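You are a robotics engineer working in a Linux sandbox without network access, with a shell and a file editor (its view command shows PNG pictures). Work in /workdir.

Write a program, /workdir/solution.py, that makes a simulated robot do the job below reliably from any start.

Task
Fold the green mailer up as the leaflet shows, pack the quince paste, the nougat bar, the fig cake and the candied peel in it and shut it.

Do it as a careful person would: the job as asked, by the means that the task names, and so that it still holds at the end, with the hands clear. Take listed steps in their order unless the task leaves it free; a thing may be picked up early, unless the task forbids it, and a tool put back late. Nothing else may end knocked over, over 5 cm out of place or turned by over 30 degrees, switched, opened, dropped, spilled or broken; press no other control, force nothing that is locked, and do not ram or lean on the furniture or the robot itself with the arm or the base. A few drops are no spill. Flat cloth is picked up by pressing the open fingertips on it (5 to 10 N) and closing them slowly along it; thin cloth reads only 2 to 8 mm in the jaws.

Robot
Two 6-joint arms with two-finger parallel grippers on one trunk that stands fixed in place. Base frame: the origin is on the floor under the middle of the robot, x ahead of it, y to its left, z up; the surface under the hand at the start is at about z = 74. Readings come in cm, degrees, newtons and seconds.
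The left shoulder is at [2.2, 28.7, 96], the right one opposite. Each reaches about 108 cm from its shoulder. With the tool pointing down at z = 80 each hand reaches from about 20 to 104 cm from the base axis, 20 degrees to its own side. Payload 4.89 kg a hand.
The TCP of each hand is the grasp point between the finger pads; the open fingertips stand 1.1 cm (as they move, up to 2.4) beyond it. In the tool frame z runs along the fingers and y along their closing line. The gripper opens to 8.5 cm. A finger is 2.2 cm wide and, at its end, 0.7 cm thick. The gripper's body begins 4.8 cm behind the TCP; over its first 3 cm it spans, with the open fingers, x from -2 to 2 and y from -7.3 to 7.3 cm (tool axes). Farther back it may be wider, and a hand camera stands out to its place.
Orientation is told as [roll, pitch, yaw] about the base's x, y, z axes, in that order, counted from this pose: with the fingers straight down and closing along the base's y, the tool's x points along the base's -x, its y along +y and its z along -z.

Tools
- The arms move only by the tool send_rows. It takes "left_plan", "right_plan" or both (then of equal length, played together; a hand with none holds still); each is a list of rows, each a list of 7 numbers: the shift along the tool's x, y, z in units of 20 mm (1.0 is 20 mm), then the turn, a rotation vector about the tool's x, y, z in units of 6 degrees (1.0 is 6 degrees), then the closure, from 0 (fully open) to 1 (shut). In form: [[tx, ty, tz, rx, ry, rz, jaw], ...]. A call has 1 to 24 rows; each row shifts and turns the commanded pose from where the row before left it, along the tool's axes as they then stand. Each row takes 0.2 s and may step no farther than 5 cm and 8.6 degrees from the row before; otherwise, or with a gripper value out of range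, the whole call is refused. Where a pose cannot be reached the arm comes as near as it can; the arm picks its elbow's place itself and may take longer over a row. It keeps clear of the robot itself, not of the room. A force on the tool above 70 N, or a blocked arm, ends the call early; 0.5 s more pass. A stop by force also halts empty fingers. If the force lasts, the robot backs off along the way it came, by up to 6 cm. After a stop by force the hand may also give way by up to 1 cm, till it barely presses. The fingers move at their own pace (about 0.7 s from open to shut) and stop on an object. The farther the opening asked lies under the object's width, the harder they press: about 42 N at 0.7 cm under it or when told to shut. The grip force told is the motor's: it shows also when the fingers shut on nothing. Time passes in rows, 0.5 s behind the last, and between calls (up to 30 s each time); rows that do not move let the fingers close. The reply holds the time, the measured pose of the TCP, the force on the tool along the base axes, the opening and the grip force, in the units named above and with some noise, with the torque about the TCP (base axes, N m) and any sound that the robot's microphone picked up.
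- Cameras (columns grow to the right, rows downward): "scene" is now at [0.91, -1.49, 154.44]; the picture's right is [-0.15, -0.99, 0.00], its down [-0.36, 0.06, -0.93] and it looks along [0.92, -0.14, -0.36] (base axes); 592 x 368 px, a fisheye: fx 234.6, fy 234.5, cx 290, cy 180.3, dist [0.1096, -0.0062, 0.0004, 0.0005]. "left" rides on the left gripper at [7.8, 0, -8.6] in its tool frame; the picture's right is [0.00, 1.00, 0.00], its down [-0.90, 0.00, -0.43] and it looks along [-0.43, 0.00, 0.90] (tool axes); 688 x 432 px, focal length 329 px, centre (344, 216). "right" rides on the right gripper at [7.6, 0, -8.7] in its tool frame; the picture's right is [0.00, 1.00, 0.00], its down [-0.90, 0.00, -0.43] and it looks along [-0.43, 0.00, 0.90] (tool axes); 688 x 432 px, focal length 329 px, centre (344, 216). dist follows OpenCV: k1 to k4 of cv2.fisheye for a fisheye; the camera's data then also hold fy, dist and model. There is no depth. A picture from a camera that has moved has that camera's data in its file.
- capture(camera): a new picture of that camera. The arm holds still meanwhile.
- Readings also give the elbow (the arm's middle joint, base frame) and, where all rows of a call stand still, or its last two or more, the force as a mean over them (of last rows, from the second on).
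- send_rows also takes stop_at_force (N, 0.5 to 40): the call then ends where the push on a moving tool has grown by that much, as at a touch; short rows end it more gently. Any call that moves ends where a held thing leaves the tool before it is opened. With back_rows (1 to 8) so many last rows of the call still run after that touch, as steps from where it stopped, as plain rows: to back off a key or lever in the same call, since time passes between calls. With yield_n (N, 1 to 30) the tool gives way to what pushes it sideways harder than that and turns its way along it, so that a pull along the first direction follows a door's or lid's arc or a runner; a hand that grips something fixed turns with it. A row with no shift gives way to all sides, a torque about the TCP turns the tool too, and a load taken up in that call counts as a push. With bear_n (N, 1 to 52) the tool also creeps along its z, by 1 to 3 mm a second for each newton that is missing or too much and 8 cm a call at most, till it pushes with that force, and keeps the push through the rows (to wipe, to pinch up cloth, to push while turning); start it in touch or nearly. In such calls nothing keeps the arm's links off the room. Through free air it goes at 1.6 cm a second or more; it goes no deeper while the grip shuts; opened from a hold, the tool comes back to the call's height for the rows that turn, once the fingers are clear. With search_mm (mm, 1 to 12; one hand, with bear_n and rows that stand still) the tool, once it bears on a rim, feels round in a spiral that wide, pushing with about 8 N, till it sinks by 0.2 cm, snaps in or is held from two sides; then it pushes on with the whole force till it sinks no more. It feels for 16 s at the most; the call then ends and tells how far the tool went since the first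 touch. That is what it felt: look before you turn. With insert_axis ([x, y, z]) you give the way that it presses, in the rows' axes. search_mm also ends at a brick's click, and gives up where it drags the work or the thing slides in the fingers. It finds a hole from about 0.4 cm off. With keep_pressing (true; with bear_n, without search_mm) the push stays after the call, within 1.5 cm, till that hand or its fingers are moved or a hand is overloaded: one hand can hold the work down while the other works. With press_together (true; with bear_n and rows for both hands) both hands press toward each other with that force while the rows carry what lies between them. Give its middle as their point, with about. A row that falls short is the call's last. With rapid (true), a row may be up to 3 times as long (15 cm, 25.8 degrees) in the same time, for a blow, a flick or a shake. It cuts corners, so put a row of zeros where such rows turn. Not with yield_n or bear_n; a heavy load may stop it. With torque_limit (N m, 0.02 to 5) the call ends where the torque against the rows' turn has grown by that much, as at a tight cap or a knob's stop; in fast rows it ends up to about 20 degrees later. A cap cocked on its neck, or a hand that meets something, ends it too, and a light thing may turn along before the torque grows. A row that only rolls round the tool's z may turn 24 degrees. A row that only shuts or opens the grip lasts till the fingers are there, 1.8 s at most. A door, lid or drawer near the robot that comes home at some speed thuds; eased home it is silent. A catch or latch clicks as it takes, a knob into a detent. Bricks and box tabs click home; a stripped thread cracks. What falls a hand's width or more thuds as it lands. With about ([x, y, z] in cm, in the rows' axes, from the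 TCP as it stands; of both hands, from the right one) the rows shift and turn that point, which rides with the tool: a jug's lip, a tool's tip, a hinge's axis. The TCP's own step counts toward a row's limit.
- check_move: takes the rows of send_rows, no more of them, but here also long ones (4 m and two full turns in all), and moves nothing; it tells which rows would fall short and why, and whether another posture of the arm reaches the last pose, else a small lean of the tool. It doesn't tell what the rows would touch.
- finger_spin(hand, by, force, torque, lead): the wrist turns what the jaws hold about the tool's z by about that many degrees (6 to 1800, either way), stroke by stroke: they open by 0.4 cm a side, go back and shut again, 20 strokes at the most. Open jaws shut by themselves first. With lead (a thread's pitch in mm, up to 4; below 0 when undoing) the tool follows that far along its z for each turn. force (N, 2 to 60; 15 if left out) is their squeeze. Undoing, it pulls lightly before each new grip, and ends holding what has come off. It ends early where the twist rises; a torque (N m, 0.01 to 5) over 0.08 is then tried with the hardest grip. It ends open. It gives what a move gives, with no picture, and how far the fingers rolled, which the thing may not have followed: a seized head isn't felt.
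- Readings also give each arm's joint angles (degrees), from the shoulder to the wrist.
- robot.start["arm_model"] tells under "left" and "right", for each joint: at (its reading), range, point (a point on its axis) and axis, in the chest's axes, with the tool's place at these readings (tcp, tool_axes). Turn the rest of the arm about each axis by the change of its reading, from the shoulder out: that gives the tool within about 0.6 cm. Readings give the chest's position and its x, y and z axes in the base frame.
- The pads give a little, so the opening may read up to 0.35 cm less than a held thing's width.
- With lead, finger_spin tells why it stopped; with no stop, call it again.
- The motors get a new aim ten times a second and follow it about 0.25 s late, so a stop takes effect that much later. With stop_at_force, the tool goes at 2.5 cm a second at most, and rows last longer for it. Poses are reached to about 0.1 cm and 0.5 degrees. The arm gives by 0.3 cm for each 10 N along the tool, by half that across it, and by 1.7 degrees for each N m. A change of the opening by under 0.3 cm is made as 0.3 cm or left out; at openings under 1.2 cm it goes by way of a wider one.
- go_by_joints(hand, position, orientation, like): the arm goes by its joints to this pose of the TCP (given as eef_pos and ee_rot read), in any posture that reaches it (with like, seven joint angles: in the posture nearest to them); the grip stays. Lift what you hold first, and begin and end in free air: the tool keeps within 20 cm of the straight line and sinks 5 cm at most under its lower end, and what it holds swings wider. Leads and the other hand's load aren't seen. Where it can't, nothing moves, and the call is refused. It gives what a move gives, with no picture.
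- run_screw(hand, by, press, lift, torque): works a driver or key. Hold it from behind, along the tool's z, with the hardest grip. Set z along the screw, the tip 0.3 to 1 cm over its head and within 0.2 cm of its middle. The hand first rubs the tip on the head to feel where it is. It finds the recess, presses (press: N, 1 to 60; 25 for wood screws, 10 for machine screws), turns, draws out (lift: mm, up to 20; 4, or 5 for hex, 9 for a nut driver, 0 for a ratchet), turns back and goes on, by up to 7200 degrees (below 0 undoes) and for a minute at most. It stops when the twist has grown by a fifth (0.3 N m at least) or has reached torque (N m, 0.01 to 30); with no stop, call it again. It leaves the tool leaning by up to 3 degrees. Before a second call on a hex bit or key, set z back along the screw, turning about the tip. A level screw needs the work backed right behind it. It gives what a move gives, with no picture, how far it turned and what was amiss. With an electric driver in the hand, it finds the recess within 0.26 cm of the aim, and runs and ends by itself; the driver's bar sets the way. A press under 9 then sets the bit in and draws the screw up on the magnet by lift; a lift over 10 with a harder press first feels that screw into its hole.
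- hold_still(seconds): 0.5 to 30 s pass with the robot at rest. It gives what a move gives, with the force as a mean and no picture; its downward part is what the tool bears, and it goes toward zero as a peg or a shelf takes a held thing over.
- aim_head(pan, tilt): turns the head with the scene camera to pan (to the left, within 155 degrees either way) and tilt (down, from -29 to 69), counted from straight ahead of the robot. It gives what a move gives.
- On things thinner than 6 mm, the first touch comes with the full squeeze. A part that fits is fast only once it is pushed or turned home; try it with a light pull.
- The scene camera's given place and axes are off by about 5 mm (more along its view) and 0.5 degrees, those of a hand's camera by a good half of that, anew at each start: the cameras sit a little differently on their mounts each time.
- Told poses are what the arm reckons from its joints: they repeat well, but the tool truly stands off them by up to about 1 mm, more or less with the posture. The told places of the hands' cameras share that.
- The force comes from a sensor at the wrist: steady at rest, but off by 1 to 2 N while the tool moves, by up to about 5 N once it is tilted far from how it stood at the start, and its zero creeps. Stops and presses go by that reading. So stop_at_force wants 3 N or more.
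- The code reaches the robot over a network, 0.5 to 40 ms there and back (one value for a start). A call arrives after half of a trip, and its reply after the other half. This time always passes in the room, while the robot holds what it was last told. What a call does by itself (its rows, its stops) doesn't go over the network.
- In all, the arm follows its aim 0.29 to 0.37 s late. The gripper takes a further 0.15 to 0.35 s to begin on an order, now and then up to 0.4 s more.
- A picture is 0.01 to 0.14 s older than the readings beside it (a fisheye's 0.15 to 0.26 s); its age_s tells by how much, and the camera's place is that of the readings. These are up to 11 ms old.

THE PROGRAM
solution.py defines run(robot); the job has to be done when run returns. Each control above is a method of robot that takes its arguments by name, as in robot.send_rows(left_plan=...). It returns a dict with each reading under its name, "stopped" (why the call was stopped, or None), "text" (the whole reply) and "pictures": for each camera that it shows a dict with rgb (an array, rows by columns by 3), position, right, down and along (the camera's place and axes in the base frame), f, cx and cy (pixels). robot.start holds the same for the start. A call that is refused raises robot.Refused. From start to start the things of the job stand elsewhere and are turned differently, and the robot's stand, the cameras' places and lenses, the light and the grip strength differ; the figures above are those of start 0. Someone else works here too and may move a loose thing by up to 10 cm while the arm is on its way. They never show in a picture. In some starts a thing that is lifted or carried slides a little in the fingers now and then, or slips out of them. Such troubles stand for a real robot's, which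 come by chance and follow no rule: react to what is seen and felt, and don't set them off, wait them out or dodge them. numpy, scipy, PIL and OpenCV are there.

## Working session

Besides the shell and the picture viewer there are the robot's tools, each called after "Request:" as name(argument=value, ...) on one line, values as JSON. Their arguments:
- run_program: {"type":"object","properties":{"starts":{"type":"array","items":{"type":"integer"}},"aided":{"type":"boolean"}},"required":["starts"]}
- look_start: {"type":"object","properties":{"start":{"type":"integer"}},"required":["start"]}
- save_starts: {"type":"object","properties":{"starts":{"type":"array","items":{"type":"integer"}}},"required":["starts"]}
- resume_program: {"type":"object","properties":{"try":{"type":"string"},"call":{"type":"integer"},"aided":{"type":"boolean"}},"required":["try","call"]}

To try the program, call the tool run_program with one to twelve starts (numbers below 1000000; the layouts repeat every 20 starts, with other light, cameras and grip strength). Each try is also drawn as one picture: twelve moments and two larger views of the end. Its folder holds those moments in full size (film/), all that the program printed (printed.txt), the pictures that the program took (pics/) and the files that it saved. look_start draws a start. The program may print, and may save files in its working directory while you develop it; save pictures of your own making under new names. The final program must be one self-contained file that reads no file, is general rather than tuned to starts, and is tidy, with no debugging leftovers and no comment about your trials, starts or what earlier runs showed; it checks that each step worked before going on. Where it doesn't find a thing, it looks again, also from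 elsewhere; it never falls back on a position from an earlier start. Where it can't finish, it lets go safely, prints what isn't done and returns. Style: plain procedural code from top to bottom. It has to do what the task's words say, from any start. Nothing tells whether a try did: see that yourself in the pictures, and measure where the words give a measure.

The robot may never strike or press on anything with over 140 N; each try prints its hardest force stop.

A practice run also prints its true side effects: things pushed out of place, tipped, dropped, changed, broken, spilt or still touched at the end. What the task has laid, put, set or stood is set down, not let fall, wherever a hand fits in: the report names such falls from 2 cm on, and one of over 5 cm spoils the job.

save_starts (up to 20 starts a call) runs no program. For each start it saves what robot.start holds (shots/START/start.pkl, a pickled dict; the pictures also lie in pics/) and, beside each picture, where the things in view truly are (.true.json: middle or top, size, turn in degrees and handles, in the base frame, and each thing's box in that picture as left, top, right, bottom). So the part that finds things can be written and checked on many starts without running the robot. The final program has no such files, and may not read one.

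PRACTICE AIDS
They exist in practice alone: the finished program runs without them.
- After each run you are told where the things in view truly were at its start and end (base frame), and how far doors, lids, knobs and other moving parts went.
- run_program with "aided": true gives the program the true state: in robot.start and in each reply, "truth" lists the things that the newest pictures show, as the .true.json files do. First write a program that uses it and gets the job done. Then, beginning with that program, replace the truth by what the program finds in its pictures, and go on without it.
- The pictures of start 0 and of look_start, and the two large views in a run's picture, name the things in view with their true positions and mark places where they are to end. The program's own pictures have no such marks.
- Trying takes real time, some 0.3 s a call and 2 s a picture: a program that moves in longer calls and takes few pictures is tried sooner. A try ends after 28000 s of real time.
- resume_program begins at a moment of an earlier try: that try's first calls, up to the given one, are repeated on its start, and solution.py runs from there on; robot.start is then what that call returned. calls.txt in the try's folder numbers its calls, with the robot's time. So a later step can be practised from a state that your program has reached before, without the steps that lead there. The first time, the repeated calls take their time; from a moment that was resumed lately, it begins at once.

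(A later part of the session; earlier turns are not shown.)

```bash
cd /workdir && cat p4_fold.py && cat p6_lid.py
```

```text
# ---------------------------------------------------------------- folding the box
# Creases spring back to about six tenths of their fold, so each is bent well past square and held a moment.

def pressing(side, point, axes, gap, depth):
    """Poses above, just over and pressed on the flat card; depth is the give of the arm."""
    lowest = 0.75 * tip_radius(axes, W) + abs(axes[2, 1]) * gap / 2
    return [pose((*point, 0.3 + lowest + height), axes, gap, side) for height in (6, 0.8, -depth)]


def under_front(u, radius, angle, clear, beyond):
    """The right fingers under the blank's front edge, when that is swung up about a crease radius behind it."""
    axes = turn(U, 30) @ CAMERA_FRONT
    edge = vec(u, -11.37 + radius * (1 - cos(angle)), radius * sin(angle))
    return pose(edge + axes @ vec(1.1 + clear, 0, beyond), axes)


def pushing(crease, along, normal, distance, axes, side=1):
    """The shut fingers against the back of a panel that runs along from its crease and is pushed to normal."""
    return pose(crease + distance * along - (0.15 + tip_radius(axes, normal)) * normal, axes, 0, side)


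def start_back_crease():
    """Lift the overhanging front of the blank about the back crease, so that the lid stays off the table."""
    hold = pressing(-1, (3, 8.7), turn(U, -20) @ turn(V, 35) @ CAMERA_OUTSIDE, 0, 0.6)
    move({-1: hold[:2], 1: [under_front(3, 17, 0, 1.2, beyond) for beyond in (-8, -2)]}, hold=1)
    move({-1: hold[2], 1: [under_front(3, 17, 0, 1.2, 3.2), under_front(3, 17, 0, 0.55, 3.6)]}, step=1, hold=1)
    move({1: shifted(state['aim'][1], 4 * W)}, step=0.8)
    move({1: [under_front(3, 17, angle, 0, 2) for angle in range(20, 71, 10)]}, step=2, hold=2)
    wait(4)
    move({1: [under_front(3, 17, angle, 0, 2) for angle in range(60, 19, -10)]
          + [under_front(3, 17, 10, 1.5, 0)]}, step=3)
    move({-1: shifted(hold[1], 3 * W, back=4), 1: under_front(3, 17, 10, 3, -6)}, step=1.5)


def fold_front_wall():
    axes = turn(U, -33) @ CAMERA_FRONT
    hold = pressing(-1, (1, 1.6), axes, OPEN, 1.1)
    move({-1: [pose((8, 0, 19), turn(U, -15) @ CAMERA_FRONT, OPEN, -1), pose((1, 3.6, 9), axes, OPEN, -1),
               pose((1, 3, 6), axes, OPEN, -1)],
          1: [aside(1), under_front(2.4, 5.72, 0, 1.5, -4), under_front(2.4, 5.72, 0, 1.2, 3.2)]}, hold=1)
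    move({-1: hold[1:]}, step=1, hold=1)
    move({1: under_front(2.4, 5.72, 0, 0.55, 3.6)}, step=0.5)
    move({1: shifted(state['aim'][1], 3.6 * W)}, step=0.6)

    def at(angle):
        if angle <= 60:
            return under_front(2.4, 5.72, angle, 0, 1.8)
        lean = turn(U, np.interp(angle, (60, 120), (30, 35))) @ CAMERA_FRONT
        return pushing(vec(2.4 * (150 - angle) / 90, -5.65, 0.15), vec(0, -cos(angle), sin(angle)),
                       vec(0, sin(angle), cos(angle)), 3.8, lean)

    move({1: [at(angle) for angle in range(30, 136, 15)]}, step=1)
    move({1: [at(145), at(152)]}, step=0.3, hold=2)
    wait(6)
    move({1: [at(angle) for angle in range(140, 59, -20)] + [pose((8, -14, 11), turn(U, 20) @ CAMERA_FRONT)]})
    move({-1: [pose((1, 3.6, 9), axes, OPEN, -1), pose((8, 0, 19), turn(U, -15) @ CAMERA_FRONT, OPEN, -1)]}, step=3)


def fold_back_wall():
    """Swing the lid over from behind, then slide down it to bend the back crease alone."""
    start = min(state['folds']['back wall'], 80)
    slant, steep = turn(V, 45) @ CAMERA_FRONT, turn(V, 10) @ CAMERA_FRONT

    def at(angle, distance=19.6, axes=slant, u=6.5, clear=0.0):
        normal = vec(0, -sin(angle), cos(angle))
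        crease = vec(u, 5.65, 0.15) - (clear + 3.4 * max(0, cos(angle))) * normal
        return pushing(crease, vec(0, cos(angle), sin(angle)), normal, distance, axes)

    hold = pressing(-1, (17.8, 0), turn(V, 30) @ CAMERA_OUTSIDE, OPEN, 0.9)
    move({-1: hold[:2], 1: [aside(1), shifted(at(start, u=19, clear=1), 5 * W), at(start, u=15, clear=1)]}, hold=1)
    move({-1: hold[2]}, step=0.6)
    move({1: at(start, clear=1)}, step=1.5)
    move({1: [at(angle) for angle in range(40, 131, 10) if angle > start] + [at(139, 17, steep, 2)]}, step=3, hold=1)
    move({1: [at(145, 12, steep, 1), at(150, 7, steep, 1), at(154, 5, steep, 1)]}, step=1.5)
    move({1: at(160, 4.8, steep, 1)}, step=0.3, hold=1)
    wait(6)
    move({1: [at(150, 7, steep, 1), at(143, 12, steep, 1), at(136, 17, steep, 2)]
          + [at(angle) for angle in (125, 110, 100, 90, 82)] + [pose((22, 9, 24), slant)]})
    move({-1: shifted(hold[0], back=8)})


def front_pinch(side, gap=0.0, back=0.0, tip_up=0.0, u=3.5, w=2.8, lean=22):
    """This side's hand on the front wall; tip_up tips the box about its bottom edge on that side."""
    axes, pivot = turn(V, lean) @ CAMERA_OUTSIDE, vec(9.9, 0, 0)
    tip = vec(u, -5.7, w) - back * axes[:, 2]
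    tipped = turn(V, tip_up)
    return pose(pivot + tipped @ (tip - pivot), tipped @ axes, gap, side, shut_to=0)


def grip_front(side, **where):
    move({side: [front_pinch(side, 4, 12, **where), front_pinch(side, 4, 4.5, **where)]})
    if move({side: front_pinch(side, 4, **where)}, step=1.5, touch=8):
        raise Trouble('the fingers met something over the front wall')
    set_jaws(side, 0)
    if not 0.15 < finger_gap(side) < 0.6:
        raise Trouble('the front wall is not between the fingers')


def let_go(side, gap=3.4, back=12):
    set_jaws(side, gap)
    move({side: shifted(state['aim'][side], back=back)}, step=3)


def fold_ears(side):
    """Fold the two ears of this side in over the floor, while the other hand holds the box."""
    axes = turn(V, 45) @ CAMERA_FRONT

    def at(wall, angle, w):
        return pushing(vec(9.5, 5.65 * wall, w), vec(cos(angle), -wall * sin(angle), 0),
                       vec(-sin(angle), -wall * cos(angle), 0), 3.7, axes, side)

    grip_front(-side)
    for wall, name, lead in ((-1, 'front', [(20, -11, 10), (13, -11, 3)]),
                             (1, 'back', [(18.5, 0, 3), (18.5, 11, 2.6), (13.3, 11, 2.6)])):
        if state['folds'][f'{HAND[side]} {name} ear'] > 70:
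            continue
        move({side: [aside(side)] + [pose(point, axes, 0, side) for point in lead]})
        move({side: [at(wall, angle, 2.6) for angle in (-35, 0, 20, 40, 60, 80, 100)]
              + [at(wall, 120, 2.2), at(wall, 135, 1.8), at(wall, 152, 1.4)]}, step=2.5, hold=2)
        wait(6)
        move({side: [at(wall, angle, 1.6) for angle in (120, 100, 80, 60)]
              + [pose((19, 3 * wall, 4), axes, 0, side)]}, step=3)
    move({side: aside(side)})
    let_go(-side)


def raise_side_wall(side):
    """Tip the box to get a finger under the side flap and crease its outer wall."""
    axes = turn(V, 48) @ CAMERA_FRONT

    def at(angle):
        return pushing(vec(9.83, 0, 0.15), vec(cos(angle), 0, sin(angle)), vec(-sin(angle), 0, cos(angle)),
                       10, axes, side)

    move({side: [aside(side), pose((27, 0, 3), axes, 0, side)]})
    move({-side: [front_pinch(-side, tip_up=angle) for angle in (4, 8, 13)]}, step=1, swing=3, hold=1)
    move({side: pose((19.7, 0, 1.1), axes, 0, side)}, step=2)
    move({-side: [front_pinch(-side, tip_up=angle) for angle in (8, 4, 0)]}, step=1, swing=3, hold=1)
    move({side: [at(angle) for angle in (20, 30, 45, 60, 75, 90)]}, step=2, hold=1)
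    move({side: [at(angle) for angle in (70, 50, 32)] + [pose((23, 0, 5), axes, 0, side)]}, step=3)


def roll_side_wall(side):
    """Roll the inner wall over the ears with the open jaws, and press its tabs into their slots."""
    def hand(lean):
        return turn(U, np.interp(lean, (34, 45), (9, 5))) @ turn(V, lean) @ CAMERA_FRONT

    def jaws(inner_tip, lean, gap):
        return pose(inner_tip + vec(cos(lean), 0, -sin(lean)) * gap / 2, hand(lean), gap, side)

    def lifting(angle):
        along, normal = vec(cos(angle), 0, sin(angle)), vec(-sin(angle), 0, cos(angle))
        return jaws(vec(10.22, 0, -0.24) + 9.8 * along - 0.2 * normal, 45, 5.5)

    def rolling(angle, lean, gap=None):
        top = vec(9.83 - 0.67 * sin(angle / 2), 0, 5.96 + 0.67 * cos(angle / 2))
        tip = top + 3.3 * vec(-sin(angle), 0, cos(angle)) + 0.15 * vec(cos(angle), 0, sin(angle))
        tip += vec(0.5, 0, -0.5) * max(0, 1 - angle / 45)
        return jaws(tip, lean, gap or (9.98 - tip[0]) / cos(lean))

    def astride(w, gap, lean=0):
        return jaws(vec(9.98 - gap * cos(lean), 0, w + gap * sin(lean)), lean, gap)

    move({side: pose((22, 0, 4.5), hand(45), 5.5, side)}, hold=2)
    move({side: [lifting(angle) for angle in (45, 60, 75)] + [rolling(angle, 45, 5.5) for angle in (0, 20)]}, step=2)
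    move({side: [rolling(angle, 45, 5.5) for angle in (40, 60, 75, 90)]}, step=1.5, hold=1)
    for angle, lean in ((112, 34), (135, 22)):
        move({side: rolling(angle, lean)}, step=1, swing=5, hold=2)
    move({side: [astride(3.2, 3.2, 10), astride(1.2, 3.4)]}, step=0.7, swing=5, hold=2)
    # Rising while the jaws close lifts the tabs over the floor, where they would jam.
    for w, gap in ((1.5, 2.8), (1.9, 2.3), (2.3, 1.8), (2.7, 1.3), (3.0, 1.0)):
        move({side: astride(w, gap)}, step=0.2, hold=2)
    set_jaws(side, 0)
    move({side: astride(3, 2)}, hold=3)
    move({side: [astride(8, 2), pose((9.4, 0, 8.5), hand(0), 0, side), pose((9.4, 0, 7), hand(0), 0, side)]},
         step=1.5, hold=2)
    move({side: pose((9.4, 0, 5.1), hand(0), 0, side)}, step=0.3, hold=2)
    move({side: [pose((9.4, -1, 10), hand(0), 0, side), aside(side)]})


def fold_side(side):
    grip_front(-side)
    if state['folds'][f'{HAND[side]} outer wall'] < 30:
        raise_side_wall(side)
    else:
        move({side: [aside(side), pose((25, 0, 5), turn(V, 45) @ CAMERA_FRONT, 0, side)]})
    roll_side_wall(side)
    let_go(-side)


def slide_box(goal):
    """Slide the box over the table by its front wall."""
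    grip_front(-1)
    state['place'] = goal
    move({-1: front_pinch(-1)}, step=1.2, swing=3, hold=1)
    let_go(-1)


# ---------------------------------------------------------------- shutting the lid

def lid_top(lean):
    """The middle of the tuck flap's crease, with the lid leaning forward from upright by this angle."""
    return vec(0, 5.65 - 10.94 * sin(lean), 5.95 + 10.94 * cos(lean))


def fold_wing(side):
    """Fold this side's wing forward, while the other hand pinches the lid from above."""
    upright = turn(V, 6) @ CAMERA_OUTSIDE
    pinch = pose((2, 5.6, 15.6), upright, 0, -side)
    move({-side: [shifted(pinch, back=11, gap=OPEN), shifted(pinch, back=0.5, gap=OPEN)]}, step=3, hold=1)
    move({-side: pinch}, hold=5)
    if not 0.15 < finger_gap(-side) < 0.6:
        raise Trouble('the lid is not between the fingers')
    axes = turn(V, 50) @ CAMERA_FRONT

    def at(angle):
        return pushing(vec(8.7, 5.6, np.interp(angle, (95, 155), (12.6, 11.5))), vec(cos(angle), -sin(angle), 0),
                       vec(-sin(angle), -cos(angle), 0), 4, axes, side)

    move({side: [aside(side), pose((20, 10, 13), axes, 0, side), at(-35)]})
    move({side: [at(angle) for angle in (0, 20, 45, 70, 95, 120, 140, 158)]}, step=1, hold=2)
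    wait(6)
    move({side: [at(angle) for angle in (130, 110, 90, 70)] + [pose((18, 1, 13), axes, 0, side), aside(side)]}, step=2)
    let_go(-side, gap=6, back=11)


FRONT_CORNER = dict(u=6, w=3.3, lean=30)


def fold_tuck():
    """Pinch the tuck flap and turn it forward about its crease, leaning the lid back to give the wrist room."""
    def at(fold, lean, gap=0.0, back=0.0):
        axes = turn(U, fold + lean) @ CAMERA_OUTSIDE
        return pose(lid_top(lean) + 3 * U - (1.7 + back) * axes[:, 2], axes, gap, shut_to=0)

    fold = max(0.0, state['folds']['tuck flap'])
    grip_front(-1, **FRONT_CORNER)
    move({1: [at(fold, 0, OPEN, 8), at(fold, 0, OPEN, 0.5)]}, step=3, hold=1)
    move({1: at(fold, 0)}, hold=5)
    if not 0.15 < finger_gap(1) < 0.6:
        raise Trouble('the tuck flap is not between the fingers')
    move({1: [at(*p) for p in np.linspace((fold, 0), (124, -44), 13)]}, swing=5, hold=1)
    wait(6)
    move({1: [at(*p) for p in np.linspace((114, -44), (71, -13), 7)]}, swing=5)
    let_go(1, gap=4.2, back=7)
    move({1: pose((8, -4, 26), turn(U, 30) @ CAMERA_OUTSIDE, OPEN)})
    let_go(-1)


def shut_lid():
    """Carry the lid down with the jaws astride its top corner, one finger on the lid and one on the tuck flap."""
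    def hand(pitch, far_tip, gap):
        axes = turn(U, pitch) @ CAMERA_OUTSIDE
        return pose(far_tip + axes[:, 1] * gap / 2, axes, gap)

    def behind(lean, v=0.0, w=0.0):
        return hand(-20, lid_top(lean) + vec(1, 0.15 + v, w - 1.3), OPEN)

    def astride(lean, fold, reach=3.2):
        pitch = max(-20, lean - (180 - fold) / 2)
        spread = pitch - lean + 180 - fold
        gap = reach * (sin(spread) + cos(spread) * sin(lean - pitch) / cos(lean - pitch)) + 0.3
        near_tip = lid_top(lean) + turn(U, lean + fold) @ vec(1, 0.15, reach)
        return hand(pitch, near_tip + turn(U, pitch) @ V * gap, gap)

    def on_lid(lean, pitch, gap):
        return hand(pitch, vec(1, 5.65, 5.95) + turn(U, lean) @ vec(0, 0.15, 7.75), gap)

    def backstop(v=0.0, w=0.0):
        axes = turn(W, 35) @ turn(V, 55) @ CAMERA_FRONT
        return pose((-1, 5.8 + tip_radius(axes, V) + v, 2.8 + w), axes, 0, -1)

    lean = state['folds']['back wall'] + state['folds']['lid'] - 90
    grip_front(-1, **FRONT_CORNER)
    move({1: [behind(lean, 2.5, 8), behind(lean, 2.5)]}, step=3, hold=1)
    move({1: [behind(angle) for angle in np.linspace(lean, 12, 4)]}, step=1, hold=1)
    for step in ((13, 72, 4.3), (14, 82, 4.2), (15, 92, 4.0), (16, 102, 3.7), (17, 111, 3.3)):
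        move({1: astride(*step)}, step=0.7, swing=4, hold=3)
    let_go(-1, back=10)
    beside = pose((24, 8, 17), turn(W, 20) @ turn(V, 40) @ CAMERA_FRONT, 0, -1)
    move({-1: [aside(-1), beside, backstop(6, 3), backstop(1.5)]})
    move({-1: backstop()}, step=0.5, hold=1)
    move({1: [astride(angle, 111) for angle in (26, 35, 44, 53)]}, step=0.7, swing=4)
    if move({1: [astride(angle, 111) for angle in (59, 65, 71)]}, step=0.4, swing=4, hold=1, touch=9):
        raise Trouble('the lid met something on its way down')
    move({1: [on_lid(72, 24, 4.2), on_lid(74, 10, 4.6)]}, step=0.5, swing=4)
    move({1: [on_lid(angle, 5, 5.5) for angle in (80, 86, 93)]}, step=0.3, swing=4, touch=14)
    wait(4)
    move({1: shifted(state['aim'][1], 8 * W), -1: [backstop(5, 3), beside]}, step=3)
```

```bash
cd /workdir && cat lib0.py && cat ops.py
```

```text
import re, numpy as np, cv2, time, json, pickle
from scipy.spatial.transform import Rotation as Rot, Slerp
np.set_printoptions(precision=2,suppress=True,linewidth=200)
R0=np.diag([-1.,1,-1])
def rpy2R(r): return Rot.from_euler('xyz',r,degrees=True).as_matrix()@R0
def R2rpy(R): return Rot.from_matrix(R@R0).as_euler('xyz',degrees=True)
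def rot(ax,deg):
    ax=np.array(ax,float); return Rot.from_rotvec(ax/np.linalg.norm(ax)*np.radians(deg)).as_matrix()
def sind(a): return np.sin(np.radians(a))
def cosd(a): return np.cos(np.radians(a))
U,V,W=np.eye(3)
S={}
def init(robot):
    S['robot']=robot; S['r']=robot.start
    for h in('left','right'):
        S[h]=[np.array(robot.start[h+'_eef_pos'],float),rpy2R(robot.start[h+'_ee_rot']),float(np.clip(1-robot.start[h+'_finger_gap']/8.5,0,1))]
        if S[h][2]>.97: S[h][2]=1.
def meas(h): return np.array(S['r'][h+'_eef_pos'],float),rpy2R(S['r'][h+'_ee_rot'])
def sync(h): S[h][:2]=meas(h)
def setbox(c,yaw): S['c']=np.array([c[0],c[1],74.]); S['B']=rot(W,yaw)
def B(p): return S['c']+S['B']@np.array(p,float)
def iB(p): return S['B'].T@(np.array(p,float)-S['c'])
def truth():
    return {t['name'].replace('green mailer ',''):t for t in S['r'].get('truth',[])}
def snap(*cams):
    for c in cams or ('scene',):
        r=S['robot'].capture(camera=c)
        if 'truth' in r: S['r']['truth']=r['truth']
    return r['pictures'][c]
def boxtruth():
    t=truth()['green mailer']; setbox(t['centre'],t['yaw'])
def short(n): return ''.join(w[0] for w in n.split()).upper() if n not in('lid',) else n
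LOG=open('/workdir/log.txt','a')
def log(*a): print(*a,file=LOG,flush=True)
PREV={}
def show(tag=''):
    r=S['r']; s=f"[{r['clock']:.0f}] {tag}"
    f=lambda v,n=2:' '.join(f'{x:.{n}f}' for x in v)
    for h in('left','right'):
        p,R=meas(h); s+=f" |{h[0]} {f(iB(p+R[:,2]*tiplen(r[h+'_finger_gap'])))} F {f(S['B'].T@np.array(r[h+'_contact_force']),1)}"
        if r[h+'_finger_gap']>.03: s+=f" g{r[h+'_finger_gap']}"
    t=truth()
    if t:
        m=t.get('green mailer')
        if m:
            k=f"{f(m['centre'],1)} {m['yaw']:.0f} {m['tilt']}"
            if PREV.get('m')!=k: s+=' |M '+k
            PREV['m']=k
        s+=' |'
        for n,x in sorted(t.items()):
            if 'now' in x and abs(x['now']-PREV.get(n,0))>.6:
                s+=f" {short(n)}={x['now']:.0f}"; PREV[n]=x['now']
    log(s)
def tiplen(gap): return np.sqrt(5.75**2-(gap/2-.57)**2)-3.32
def frame(z,y):
    z=np.array(z,float); z/=np.linalg.norm(z); y=np.array(y,float); y=y-z*(y@z); y/=np.linalg.norm(y)
    return np.stack([np.cross(y,z),y,z],1)
def tip(p,Rb,j=1.,off=(0,0,2.4)):
    R=S['B']@Rb
    return [B(p)-R@np.array(off,float),R,j]
def go(left=None,right=None,step=4.,ang=8.,hold=0,**kw):
    ways={h:(w if isinstance(w[0],list) else [w]) for h,w in(('left',left),('right',right)) if w is not None}
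    m=max(len(w) for w in ways.values())
    path={h:[] for h in ways}; cur={h:S[h] for h in ways}
    for k in range(m):
        tg={h:w[min(k,len(w)-1)] for h,w in ways.items()}
        n=max(1,*[int(np.ceil(max(np.linalg.norm(tg[h][0]-cur[h][0])/step,np.degrees(Rot.from_matrix(cur[h][1].T@tg[h][1]).magnitude())/ang)-1e-6)) for h in ways])
        for h in ways:
            p,R,_=cur[h]; p1,R1,j=tg[h]; rv=Rot.from_matrix(R.T@R1).as_rotvec()
            path[h]+=[[p+(p1-p)*i/n,R@Rot.from_rotvec(rv*i/n).as_matrix(),j] for i in range(1,n+1)]
        cur=tg
    for h in ways: path[h]+=[path[h][-1]]*hold
    N=len(next(iter(path.values()))); i=0
    while i<N:
        rows={}
        for h in ways:
            rows[h+'_plan']=[]; p,R,_=S[h]
            for p1,R1,j in path[h][i:i+24]:
                rows[h+'_plan'].append([float(x) for x in(*(R.T@(p1-p)/2),*(np.degrees(Rot.from_matrix(R.T@R1).as_rotvec())/6),j)]); p,R=p1,R1
        r=S['robot'].send_rows(**rows,**kw); S['r']=r
        ex=[l for l in r['text'].split('\n') if not l.startswith(('clock','left_','right_','chest','head pan','left joints','right joints','stops so far'))]
        if ex: log('  !!',' / '.join(ex)[:300])
        if r['stopped']:
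            sync('left'); sync('right')
            if 'held thing' not in r['stopped']:
                if kw: return r
                raise RuntimeError('stopped')
            k=int(re.search(r'row (\d+)',r['text']).group(1))
            i+=max(0,k-2)
            for h in ways: S[h][2]=path[h][i][2]
            h0=next(iter(ways))
            rest={h:path[h][i:] for h in ways}
            return go(**rest,step=step+.01,ang=ang+.01)
        i=min(N,i+24)
        for h in ways: S[h]=list(path[h][i-1])
        if 'reach' in r['text'] or 'short' in r['text']: show('short'); raise RuntimeError('short')
    return r
def rel(h,d,j=None):
    return [S[h][0]+S['B']@np.array(d,float),S[h][1],S[h][2] if j is None else j]
def chk(h,*poses):
    p,R,_=S[h]; rows=[]
    for p1,R1,j in poses:
        rows.append([float(x) for x in(*(R.T@(p1-p)/2),*(np.degrees(Rot.from_matrix(R.T@R1).as_rotvec())/6),j)]); p,R=p1,R1
    try: r=S['robot'].check_move(**{h+'_plan':rows})
    except Exception as e: return 'EXC '+str(e)
    return r['text'].replace('\n',' / ')
D=frame(-W,-U); DR=frame(-W,-V); DL=frame(-W,V)
def A(*a): return np.array(a,float)
def sup(R,n): return abs(n@R[:,0])*1.1+abs(n@R[:,1])*.7
def loc(): snap(); boxtruth()
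def wait(t): S['r']=S['robot'].hold_still(seconds=t)
def Mx(s): return np.diag([s,1.,1.])
def mir(s,R): return Mx(s)@R@np.diag([1.,s,1.])
def T(s,p,R,j=1.,off=None):
    return tip(Mx(s)@np.array(p,float),mir(s,R),j,(0,0,tiplen(8.5*(1-j))) if off is None else off)
def hands(s): return ('right','left') if s>0 else ('left','right')
def J(g): return float(1-g/8.5)
def press(h,p,R,j=1.,deep=.6):
    gap=8.5*(1-j); off=(0,0,tiplen(gap))
    low=.75*(abs(R[2,0])*1.1+abs(R[2,1])*.7)+abs(R[2,1])*gap/2
    return [tip(A(*p,.3+low+z),R,j,off) for z in (6,.8,-deep)]
def shift(c1,yaw1):
    c0=S['c'][:2].copy(); yaw0=np.degrees(np.arctan2(S['B'][1,0],S['B'][0,0]))
    P={'left':A(-15.6,7.0,-.08),'right':A(15.6,-7.0,-.08)}
    go(**{h:[tip(p+np.sign(p)*A(1,1,0)+z*W,D) for z in (6,1)] for h,p in P.items()},hold=1)
    go(**{h:[tip(p+np.sign(p)*A(1,1,0),D),tip(p,D)] for h,p in P.items()},step=.7); show('caged')
    w={h:[] for h in P}
    for t in np.linspace(0,1,5)[1:]:
        setbox(c0+t*(np.array(c1)-c0),yaw0+t*(yaw1-yaw0))
        for h in P: w[h].append(tip(P[h],D))
    go(**w,step=2,hold=1); show('moved')
    go(**{h:[tip(p+np.sign(p)*A(.6,.6,0)+z*W,D) for z in (0,8)] for h,p in P.items()})
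RR=rot(U,25)@D; RF=rot(U,30)@D
def under(u,r,a,g,c,R=RF):
    return tip(A(u,-11.37+r-r*cosd(a),r*sind(a))+R@A(1.1+g,0,c),R)
def crease_back():
    RL=rot(U,-20)@rot(V,-35)@rot(W,-90)@D
    l=press('left',(-3,8.7),RL)
    go(left=l[:2],right=[under(3,17.02,0,1.2,-8),under(3,17.02,0,1.2,-2)],hold=1)
    go(left=l[2],right=[under(3,17.02,0,1.2,3.2),under(3,17.02,0,.55,3.6)],step=1,hold=1); show('hold')
    go(right=rel('right',[0,0,4]),step=.8)
    go(right=[under(3,17.02,a,0,2) for a in range(20,71,10)],step=2,hold=2); wait(4); show('up')
    go(right=[under(3,17.02,a,0,2) for a in range(60,19,-10)]+[under(3,17.02,10,1.5,0)],step=3)
def front_wall():
    RL=rot(U,-33)@D
    l=press('left',(-1,1.6),RL,0,1.1)
    go(left=[rel('left',[0,0,6]),tip([-1,3.6,9],RL,0),tip([-1,3,6],RL,0)],right=[under(2.4,5.72,0,1.5,-2),under(2.4,5.72,0,1.2,3.2)],hold=1)
    go(left=l[1:],step=1,hold=1); show('hold')
    go(right=under(2.4,5.72,0,.55,3.6),step=.5)
    go(right=rel('right',[0,0,3.6]),step=.6)
    def at(a):
        R=rot(U,np.interp(a,(60,120),(30,35)))@D
        if a<=60: return under(2.4,5.72,a,0,1.8)
        n=A(0,-sind(a),-cosd(a)); d=A(0,-cosd(a),sind(a))
        return tip(A(2.4*(150-a)/90,-5.65,.15)+d*3.8+n*(.15+sup(R,n)),R)
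    go(right=[at(a) for a in (30,45,60,75,90,105,120,135)],step=1); go(right=[at(145),at(152)],step=.3,hold=2)
    wait(6); show('held')
    go(right=[at(a) for a in (140,120,100,80,60)]+[tip([5.5,-14,10],RR)])
def back_wall(a0=33):
    RL=rot(V,-30)@rot(W,90)@D
    l=press('left',(-17.8,0),RL,0,.9)
    RS=rot(V,45)@D; RT=rot(V,10)@D
    v0=5.65+19.8*cosd(a0)
    go(left=[rel('left',[0,2,10]),tip([-17.8,0,12],RL,0)]+l[:2],right=[tip([16,-8,14],RS),tip([19,v0,12],RS),tip([15,v0,5],RS)],hold=1)
    go(left=l[2],right=tip([6,v0,5],RS),step=1.5,hold=1); show('hold')
    def at(a,r=19.6,R=RS,u=6):
        n=A(0,sind(a),-cosd(a)); d=A(0,cosd(a),sind(a))
        return tip(A(u,5.65,.15)+d*r+n*(.15+sup(R,n)+3.4*max(0,cosd(a))),R)
    go(right=[at(a) for a in (a0,45,60,70,80,90,100,110,120,130)]+[at(139,17,RT,2)],hold=1)
    go(right=[at(145,12,RT,1),at(150,7,RT,1),at(154,5,RT,1)],step=1.5); go(right=at(160,4.8,RT,1),step=.3,hold=1)
    wait(6); show('held')
    go(right=[at(150,7,RT,1),at(143,12,RT,1),at(136,17,RT,2)]+[at(a) for a in (125,110,100,90,82)]+[tip([20,9,24],RS)])
    go(left=rel('left',[-3,0,10]),right=park(1))
def pinch(s,tilt=2,lift=0,j=1.,back=0):
    R=rot(U,tilt)@rot(V,-25)@DR
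    p=A(-3.5,-5.65,.15+lift)+rot(U,tilt)@A(0,0,2.6)-back*R[:,2]
    return T(s,p,R,j,(0,0,2.4))
def park(s): return T(s,[24,-2,20],rot(V,15)@D,S[hands(s)[0]][2])
def grab_front(s):
    w,h=hands(s)
    go(**{h:[pinch(s,8,j=.5,back=12),pinch(s,j=.5,back=4),pinch(s,j=.5)]},hold=1)
    go(**{h:pinch(s)},hold=4); show('pinched')
def release_front(s):
    w,h=hands(s)
    go(**{h:pinch(s,j=.6)},hold=3)
    go(**{h:[pinch(s,j=.6,back=5),pinch(s,8,j=.6,back=12),park(-s)]})
def ear_path(s,f,R,angs,r=3.7):
    out=[]
    for a,w in angs:
        d=A(cosd(a),-f*sind(a),0); n=A(-sind(a),-f*cosd(a),0)
        out.append(T(s,A(9.5,f*5.65,w)+d*r-n*(.15+sup(R,n)),R))
    return out
def ears(s):
    w,h=hands(s)
    R=rot(V,45)@D
    IN=[(a,2.6) for a in (-35,0,20,40,60,80,100)]; ON=[(120,2.2),(135,1.8),(150,1.4)]; OUT=[(a,1.6) for a in (120,100,80,60)]
    go(**{w:[T(s,[20,-11,10],R),T(s,[13,-11,3],R)]+ear_path(s,-1,R,IN+ON)},step=3,hold=2); wait(5); show('front ear')
    go(**{w:ear_path(s,-1,R,OUT)+[T(s,[17,-4,3],R)]},step=3)
    go(**{w:[T(s,[18.5,0,3],R),T(s,[18.5,11,2.6],R),T(s,[13.3,11,2.6],R)]+ear_path(s,1,R,IN+ON)},step=3,hold=2); wait(5); show('back ear')
    go(**{w:ear_path(s,1,R,OUT)+[T(s,[19,3,4],R),park(s)]},step=3)
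def side_up(s):
    w,h=hands(s)
    R=rot(V,45)@D
    go(**{h:pinch(s,28,7),w:T(s,[27,1,3],R)},step=2,hold=1); show('lifted')
    go(**{w:T(s,[19.7,1,1.1],R)},step=2)
    go(**{h:pinch(s)},step=1.5,hold=1); show('propped')
    def at(a,r=10):
        d=A(cosd(a),0,sind(a)); n=A(-sind(a),0,cosd(a))
        return T(s,A(9.83,1-min(1,a/60),.15)+d*r-n*(.15+sup(R,n)),R)
    go(**{w:[at(a) for a in (20,30,45,60,75,90)]},step=2,hold=1); show('side up')
    go(**{w:[at(a) for a in (70,50,32)]+[T(s,[23,0,5],R)]},step=3)
def roll_pose(s,phi,al,g=None,r=3.3):
    Bp=A(9.83-.67*sind(phi/2),0,5.96+.67*cosd(phi/2))
    P=Bp+r*A(-sind(phi),0,cosd(phi))+.15*A(cosd(phi),0,sind(phi))
    R=rot(V,al)@D; c=A(cosd(al),0,-sind(al))
    if phi<45: P=P+c*.7*(1-phi/45)
    if g is None: g=(9.98-P[0])/cosd(al)
    return T(s,P+c*g/2,R,J(g))
def jaw(s,w,g,al=0): return T(s,A(9.98,0,w)-A(cosd(al),0,-sind(al))*g/2,rot(V,al)@D,J(g))
def roll(s):
    w,h=hands(s)
    R=rot(V,45)@D
    go(**{w:T(s,[22,0,4.5],R,J(5.5))},hold=1)
    def at(a):
        return T(s,A(9.83,0,.15)+A(cosd(a),0,sind(a))*9.8+A(sind(a),0,-cosd(a))*.2+A(.707,0,-.707)*3.3,R,J(5.5))
    go(**{w:[at(a) for a in (45,60,75)]+[roll_pose(s,p,45,5.5) for p in (0,20)]},step=2,hold=1)
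    go(**{w:[roll_pose(s,p,45,5.5) for p in (40,60,75,90)]},step=1.5,hold=1); show('90')
    for p,al in ((112,34),(135,22)):
        go(**{w:roll_pose(s,p,al)},step=1,ang=5,hold=2); show(f'{p}')
    go(**{w:[jaw(s,3.2,3.2,10),jaw(s,1.2,3.4,0)]},step=.7,ang=5,hold=2); show('deep')
    for z,g in((1.5,2.8),(1.9,2.3),(2.3,1.8),(2.7,1.3),(3.,1.)):
        go(**{w:jaw(s,z,g)},step=.2,hold=2)
    go(**{w:rel(w,[0,0,0],1.)},hold=3); show('shut')
    go(**{w:jaw(s,3,2)},hold=3)
    go(**{w:[jaw(s,8,2),T(s,[9.4,0,8.5],D),T(s,[9.4,0,6.8],D)]},step=1.5,hold=2); show('above')
    go(**{w:T(s,[9.4,0,5.],D)},step=.3,hold=2); show('seated')
    go(**{w:[T(s,[9.4,0,12],D),park(s)]})
SIZE={'quince paste':(6.2,4.,1.8),'nougat bar':(7.,3.4,1.7),'fig cake':(5.6,4.2,1.8),'candied peel':(6.4,3.8,1.7)}
def pack(name,s,v,be):
    w,h=hands(s); snap(); t=truth()[name]; L,Wd,H=SIZE[name]
    yaw=(t['yaw']+90+90)%180-90
    Rg=rot(U,be)@D; Ri=rot(W,yaw-90); g=L-.5
    p=np.array(t['centre']); p[2]=74+H-.75
    def at(z,gap): return [p+z*W-Ri@Rg[:,2]*tiplen(g),Ri@Rg,J(gap)]
    go(**{w:[T(s,[27,-2,22],D,0),at(22,8.5),at(2,8.5)]},hold=1); go(**{w:at(0,8.5)},step=1,hold=1)
    go(**{w:at(0,g)},hold=4); show('grip'); log(S['r'][w+'_finger_force'])
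    go(**{w:[at(10,g),[B([s*28,-2,11]),at(10,g)[1],J(g)]]},step=2)
    Rt=rot(V,-8)
    def to(z,gap): return T(s,A(7.05-L/2,v,.3+z+L/2*sind(8))+Rt@A(0,0,H-.75),Rt@Rg,J(gap),(0,0,tiplen(g)))
    via=to(9,g); via[0]=via[0]+S['B']@A(s*18,-2-v,0); go(**{w:[via,to(9,g),to(5,g)]},hold=1); go(**{w:to(.1,g)},step=1,hold=2); show('down'); snap(w)
    go(**{w:to(.1,L+.4)},hold=4); show('open')
    q=to(.1,L+.4); q[0]=q[0]+S['B']@Mx(s)@Rt@A(0,0,7)
    go(**{w:[q,to(12,L+.4),park(s)]},step=2)
def lidpinch(s,j=1.,back=0):
    R=rot(V,-6)@DL
    return T(s,A(-2,5.6,15.6)-back*R[:,2],R,j,(0,0,2.4))
def grab_lid(s):
    w,h=hands(s)
    go(**{h:[T(s,[-18,3,28],rot(W,-45)@D,0),lidpinch(s,0,11),lidpinch(s,0,.5)]},hold=1)
    go(**{h:lidpinch(s)},hold=5); show('lid pinched')
def release_lid(s):
    w,h=hands(s)
    go(**{h:lidpinch(s,.3)},hold=3)
    go(**{h:[lidpinch(s,.3,11),T(s,[-20,0,28],rot(W,-45)@D,.3),park(-s)]})
def wing_path(s,R,angs,r=4.0):
    out=[]
    for a,w in angs:
        d=A(cosd(a),-sind(a),0); n=A(-sind(a),-cosd(a),0)
        out.append(T(s,A(8.7,5.6,w)+d*r-n*(.15+sup(R,n)),R))
    return out
def wing(s):
    w,h=hands(s)
    R=rot(V,50)@D
    go(**{w:[T(s,[22,-2,15],R),T(s,[19,10,13],R)]+wing_path(s,R,[(-35,12.6)])},step=3)
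    for a,z in ((20,12.6),(45,12.6),(70,12.6),(95,12.6),(120,12.2),(140,11.8),(155,11.5)):
        go(**{w:wing_path(s,R,[(a,z)])},step=1,hold=2); snap(); show(f'wing {a}')
    wait(6); show('held'); snap(w)
    go(**{w:wing_path(s,R,[(a,11.8) for a in (130,110,90,70)])+[T(s,[18,1,13],R),park(s)]},step=2); snap(); show('back')
def backstop(back=0,up=0):
    R=rot(W,35)@rot(V,55)@D
    return T(-1,A(0,5.8+sup(R,V)+back,2.8+up),R)
def back_box():
    go(left=[T(-1,[24,8,18],rot(W,20)@rot(V,40)@D),backstop(6,3),backstop(1.5)]); go(left=backstop(),step=.5,hold=1); show('backed')
def crease(phi): return A(0,5.65-10.94*sind(phi),5.95+10.94*cosd(phi))
def tuckpinch(th,phi,j=1.,back=0):
    R=rot(U,th+phi)@DR
    return tip(crease(phi)-R[:,2]*(1.7+back),R,j)
def tuck(top=115):
    go(right=[T(1,[16,3,28],rot(W,45)@D,0),tuckpinch(0,0,0,8),tuckpinch(0,0,0,.5)],hold=1)
    go(right=tuckpinch(0,0),hold=5); show('tuck pinched')
    for th in (30,60,90,top):
        go(right=[tuckpinch(t,-5*t/top) for t in (th-20,th-10,th)],ang=6,hold=1); snap(); show(f'tuck {th}')
    wait(5); show('held')
    go(right=[tuckpinch(t,0) for t in np.linspace(top-10,66,5)],ang=6)
    go(right=tuckpinch(66,0,.5),hold=3); show('let go')
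    go(right=tuckpinch(66,0,.5,7)); snap(); show('away')
def cradle(phi,th,b=3.2,back=0,more=0):
    Rl=rot(U,phi); half=(180-th)/2
    R=rot(U,phi-half)@DR
    g=2*b*sind(half)+.3*cosd(half)+more
    return tip(crease(phi)+R[:,2]*(b*cosd(half)-.15*sind(half)-back),R,J(g),(0,0,tiplen(g)))
def close():
    go(right=[tip([0,-6,27],rot(U,30)@DR,0),cradle(10,66,back=7,more=2.5),cradle(10,66,more=2.5)],hold=1); snap(); show('astride')
    for phi,th in ((22,70),(30,85),(36,100),(42,111),(50,111),(58,111),(63,111),(68,111)):
        go(right=cradle(phi,th),step=.7,ang=4,hold=2); snap(); show(f'cradle {phi} {th}')
        if phi in(42,63): snap('left','right')
def tuckpinch(th,phi,j=1.,back=0):
    R=rot(U,th+phi)@DR
    return tip(crease(phi)+3*U-R[:,2]*(1.7+back),R,j)
def corner(j=1.,back=0):
    R=rot(V,-30)@DR
    return T(1,A(-6,-5.65,3.3)-back*R[:,2],R,j,(0,0,2.4))
def tuck(top=120,lean=-42):
    go(left=[corner(.6,12),corner(.6)],right=[T(1,[16,3,28],rot(W,45)@D,0),tuckpinch(0,0,0,8)],hold=1)
    go(left=corner(),right=tuckpinch(0,0,0,.5),hold=2)
    go(right=tuckpinch(0,0),hold=5); show('tuck pinched')
    for k in (3,6,9,12):
        go(right=[tuckpinch(t*top/12,t*lean/12) for t in (k-2,k-1,k)],ang=6,hold=1); snap(); show(f'tuck {k*top/12}')
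    wait(5); show('held')
    go(right=[tuckpinch(top+(68-top)*t,lean+(-8-lean)*t) for t in np.linspace(0,1,6)],ang=6)
    go(right=tuckpinch(68,-8,.5),hold=3); show('let go')
    go(right=[tuckpinch(68,-8,.5,7),tip([5,-5,25],rot(U,40)@DR,.5)]); snap(); show('away')
    go(left=corner(.6),hold=3); go(left=[corner(.6,10),park(-1)]); snap(); show('free')
def corner(j=1.,back=0):
    R=rot(V,-30)@DL
    return T(1,A(-6,-5.65,3.3)-back*R[:,2],R,j,(0,0,2.4))
def cradle(phi,th,more=0,back=0,b=3.2):
    p=max(-18,phi-(180-th)/2); R=rot(U,p)@DR
    bB=p-phi+180-th; bA=phi-p
    Bp=crease(phi)+rot(U,phi+th)@A(0,.15,b)
    g=b*(sind(bB)+cosd(bB)*np.tan(np.radians(bA)))+.3+more
    return tip(Bp-R[:,1]*g/2-R[:,2]*back,R,J(g),(0,0,tiplen(g)))
def close():
    go(right=[tip([0,-3,27],DR,J(5.5)),cradle(0,68,2,6),cradle(0,68,2,1)],hold=1); snap(); show('astride')
    for phi,th,m in ((5,80,1.5),(10,92,1),(15,104,.4),(22,111,0),(35,111,0),(48,111,0),(58,111,0),(63,111,0),(68,111,0)):
        go(right=cradle(phi,th,m),step=.7,ang=4,hold=2); snap(); show(f'cradle {phi} {th}')
        if phi in(35,63): snap('left','right')
def tuck2(top=120,lean=-42):
    go(right=[tuckpinch(top+(52-top)*t,lean+(26-lean)*t) for t in np.linspace(0,1,8)],ang=6,hold=5); snap(); show('fwd')
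    go(right=[tuckpinch(64,6)],step=1)
    go(right=tuckpinch(64,6,.5),hold=3); show('let go')
    go(right=[tuckpinch(64,6,.5,7),tip([5,-7,25],rot(U,40)@DR,.5)]); snap(); show('away')
    go(left=corner(.6),hold=3); go(left=[corner(.6,10),park(-1)]); snap(); show('free')
def close():
    go(right=[tip([0,-3,27],DR,J(7)),cradle(5,68,3.5,5),cradle(5,68,3.5,1)],hold=1); snap(); show('astride')
    for phi,th,m in ((8,80,2.5),(12,92,1.2),(16,104,.4),(22,111,0),(35,111,0),(48,111,0),(58,111,0),(63,111,0),(68,111,0)):
        go(right=cradle(phi,th,m),step=.7,ang=4,hold=2); snap(); show(f'cradle {phi} {th}')
        if phi in(35,63): snap('left','right')
def tuckpinch(th,phi,j=1.,back=0):
    R=rot(U,th+phi)@DR
    return tip(crease(phi)-R[:,2]*(1.7+back),R,j)
def tuck(top=120,lean=-42):
    go(right=[T(1,[16,3,28],rot(W,45)@D,0),tuckpinch(0,0,0,8),tuckpinch(0,0,0,.5)],hold=1)
    go(right=tuckpinch(0,0),hold=5); show('tuck pinched')
    for a,b in (((0,0),(10,-25)),((10,-25),(60,lean)),((60,lean),(top,lean))):
        go(right=[tuckpinch(*p) for p in np.linspace(a,b,6)],ang=6,hold=1); snap(); show(f'tuck {b}')
    wait(5); show('held')
    for a,b in (((top,lean),(66,lean+10)),((66,lean+10),(55,24)),((55,24),(64,6))):
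        go(right=[tuckpinch(*p) for p in np.linspace(a,b,6)],ang=6,hold=4); snap(); show(f'tuck {b}')
    go(right=tuckpinch(64,6,.5),hold=3); show('let go')
    go(right=[tuckpinch(64,6,.5,7),tip([0,-7,25],rot(U,40)@DR,.5)]); snap(); show('away')
def cradle(phi,th,more=0,back=0,b=3.2,pmin=-20):
    p=max(pmin,phi-(180-th)/2); R=rot(U,p)@DR
    bB=p-phi+180-th; bA=phi-p
    Bp=crease(phi)+rot(U,phi+th)@A(0,.15,b)
    g=b*(sind(bB)+cosd(bB)*np.tan(np.radians(bA)))+.3+more
    return tip(Bp-R[:,1]*g/2-R[:,2]*back+2*U,R,J(g),(0,0,tiplen(g)))
def behind(phi,dv=0,dw=0):
    R=rot(U,-20)@DR
    return tip(crease(phi)+A(2,.15+dv,-1.3+dw)+R[:,1]*4.25,R,0.,(0,0,tiplen(8.5)))
def close():
    go(right=[tip([2,-1,27],DR,0),behind(-14,2,6),behind(-14,2)],hold=1); snap(); show('astride')
    go(right=[behind(-14),behind(0),behind(12)],step=1,hold=1); snap(); show('fwd')
    for phi,th,b in ((13,72,4.3),(14,82,4.2),(15,92,4),(16,102,3.7),(17,111,3.3)):
        go(right=cradle(phi,th,b=b),step=.7,ang=4,hold=3); snap(); show(f'cradle {phi} {th}')
    snap('right')
    go(left=corner(.6),hold=3); go(left=[corner(.6,10),park(-1)]); snap(); show('free')
    back_box()
    for phi,th in ((35,111),(48,111),(58,111),(63,111),(68,111)):
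        go(right=cradle(phi,th),step=.7,ang=4,hold=2); snap(); show(f'cradle {phi} {th}')
        if phi in(63,): snap('left','right')
def onlid(phi,p,g,s=7.8,dz=0):
    R=rot(U,p)@DR
    Ap=A(2,5.65,5.95+dz)+rot(U,phi)@A(0,.15,s)
    return tip(Ap+R[:,1]*g/2,R,J(g),(0,0,tiplen(g)))
def home():
    for phi in (72,75):
        go(right=cradle(phi,111),step=.4,ang=4,hold=2); snap(); show(f'cradle {phi}')
    snap('right')
    go(right=onlid(76,36,5.5),step=.5,hold=3); snap(); show('open')
    for phi,p,s in ((82,20,8.3),(88,5,9),(92,0,9.5),(95,0,9.5)):
        go(right=onlid(phi,p,5.5,s),step=.5,ang=5,hold=2); snap(); show(f'lid {phi}')
    wait(6); show('held')
    go(right=[rel('right',[0,0,8]),park(1)],left=[backstop(4,3),park(-1)]); snap(); show('away'); wait(10); snap(); show('later')
    go(right=T(1,[0,-12,12],rot(U,30)@D,0)); snap('right')
```

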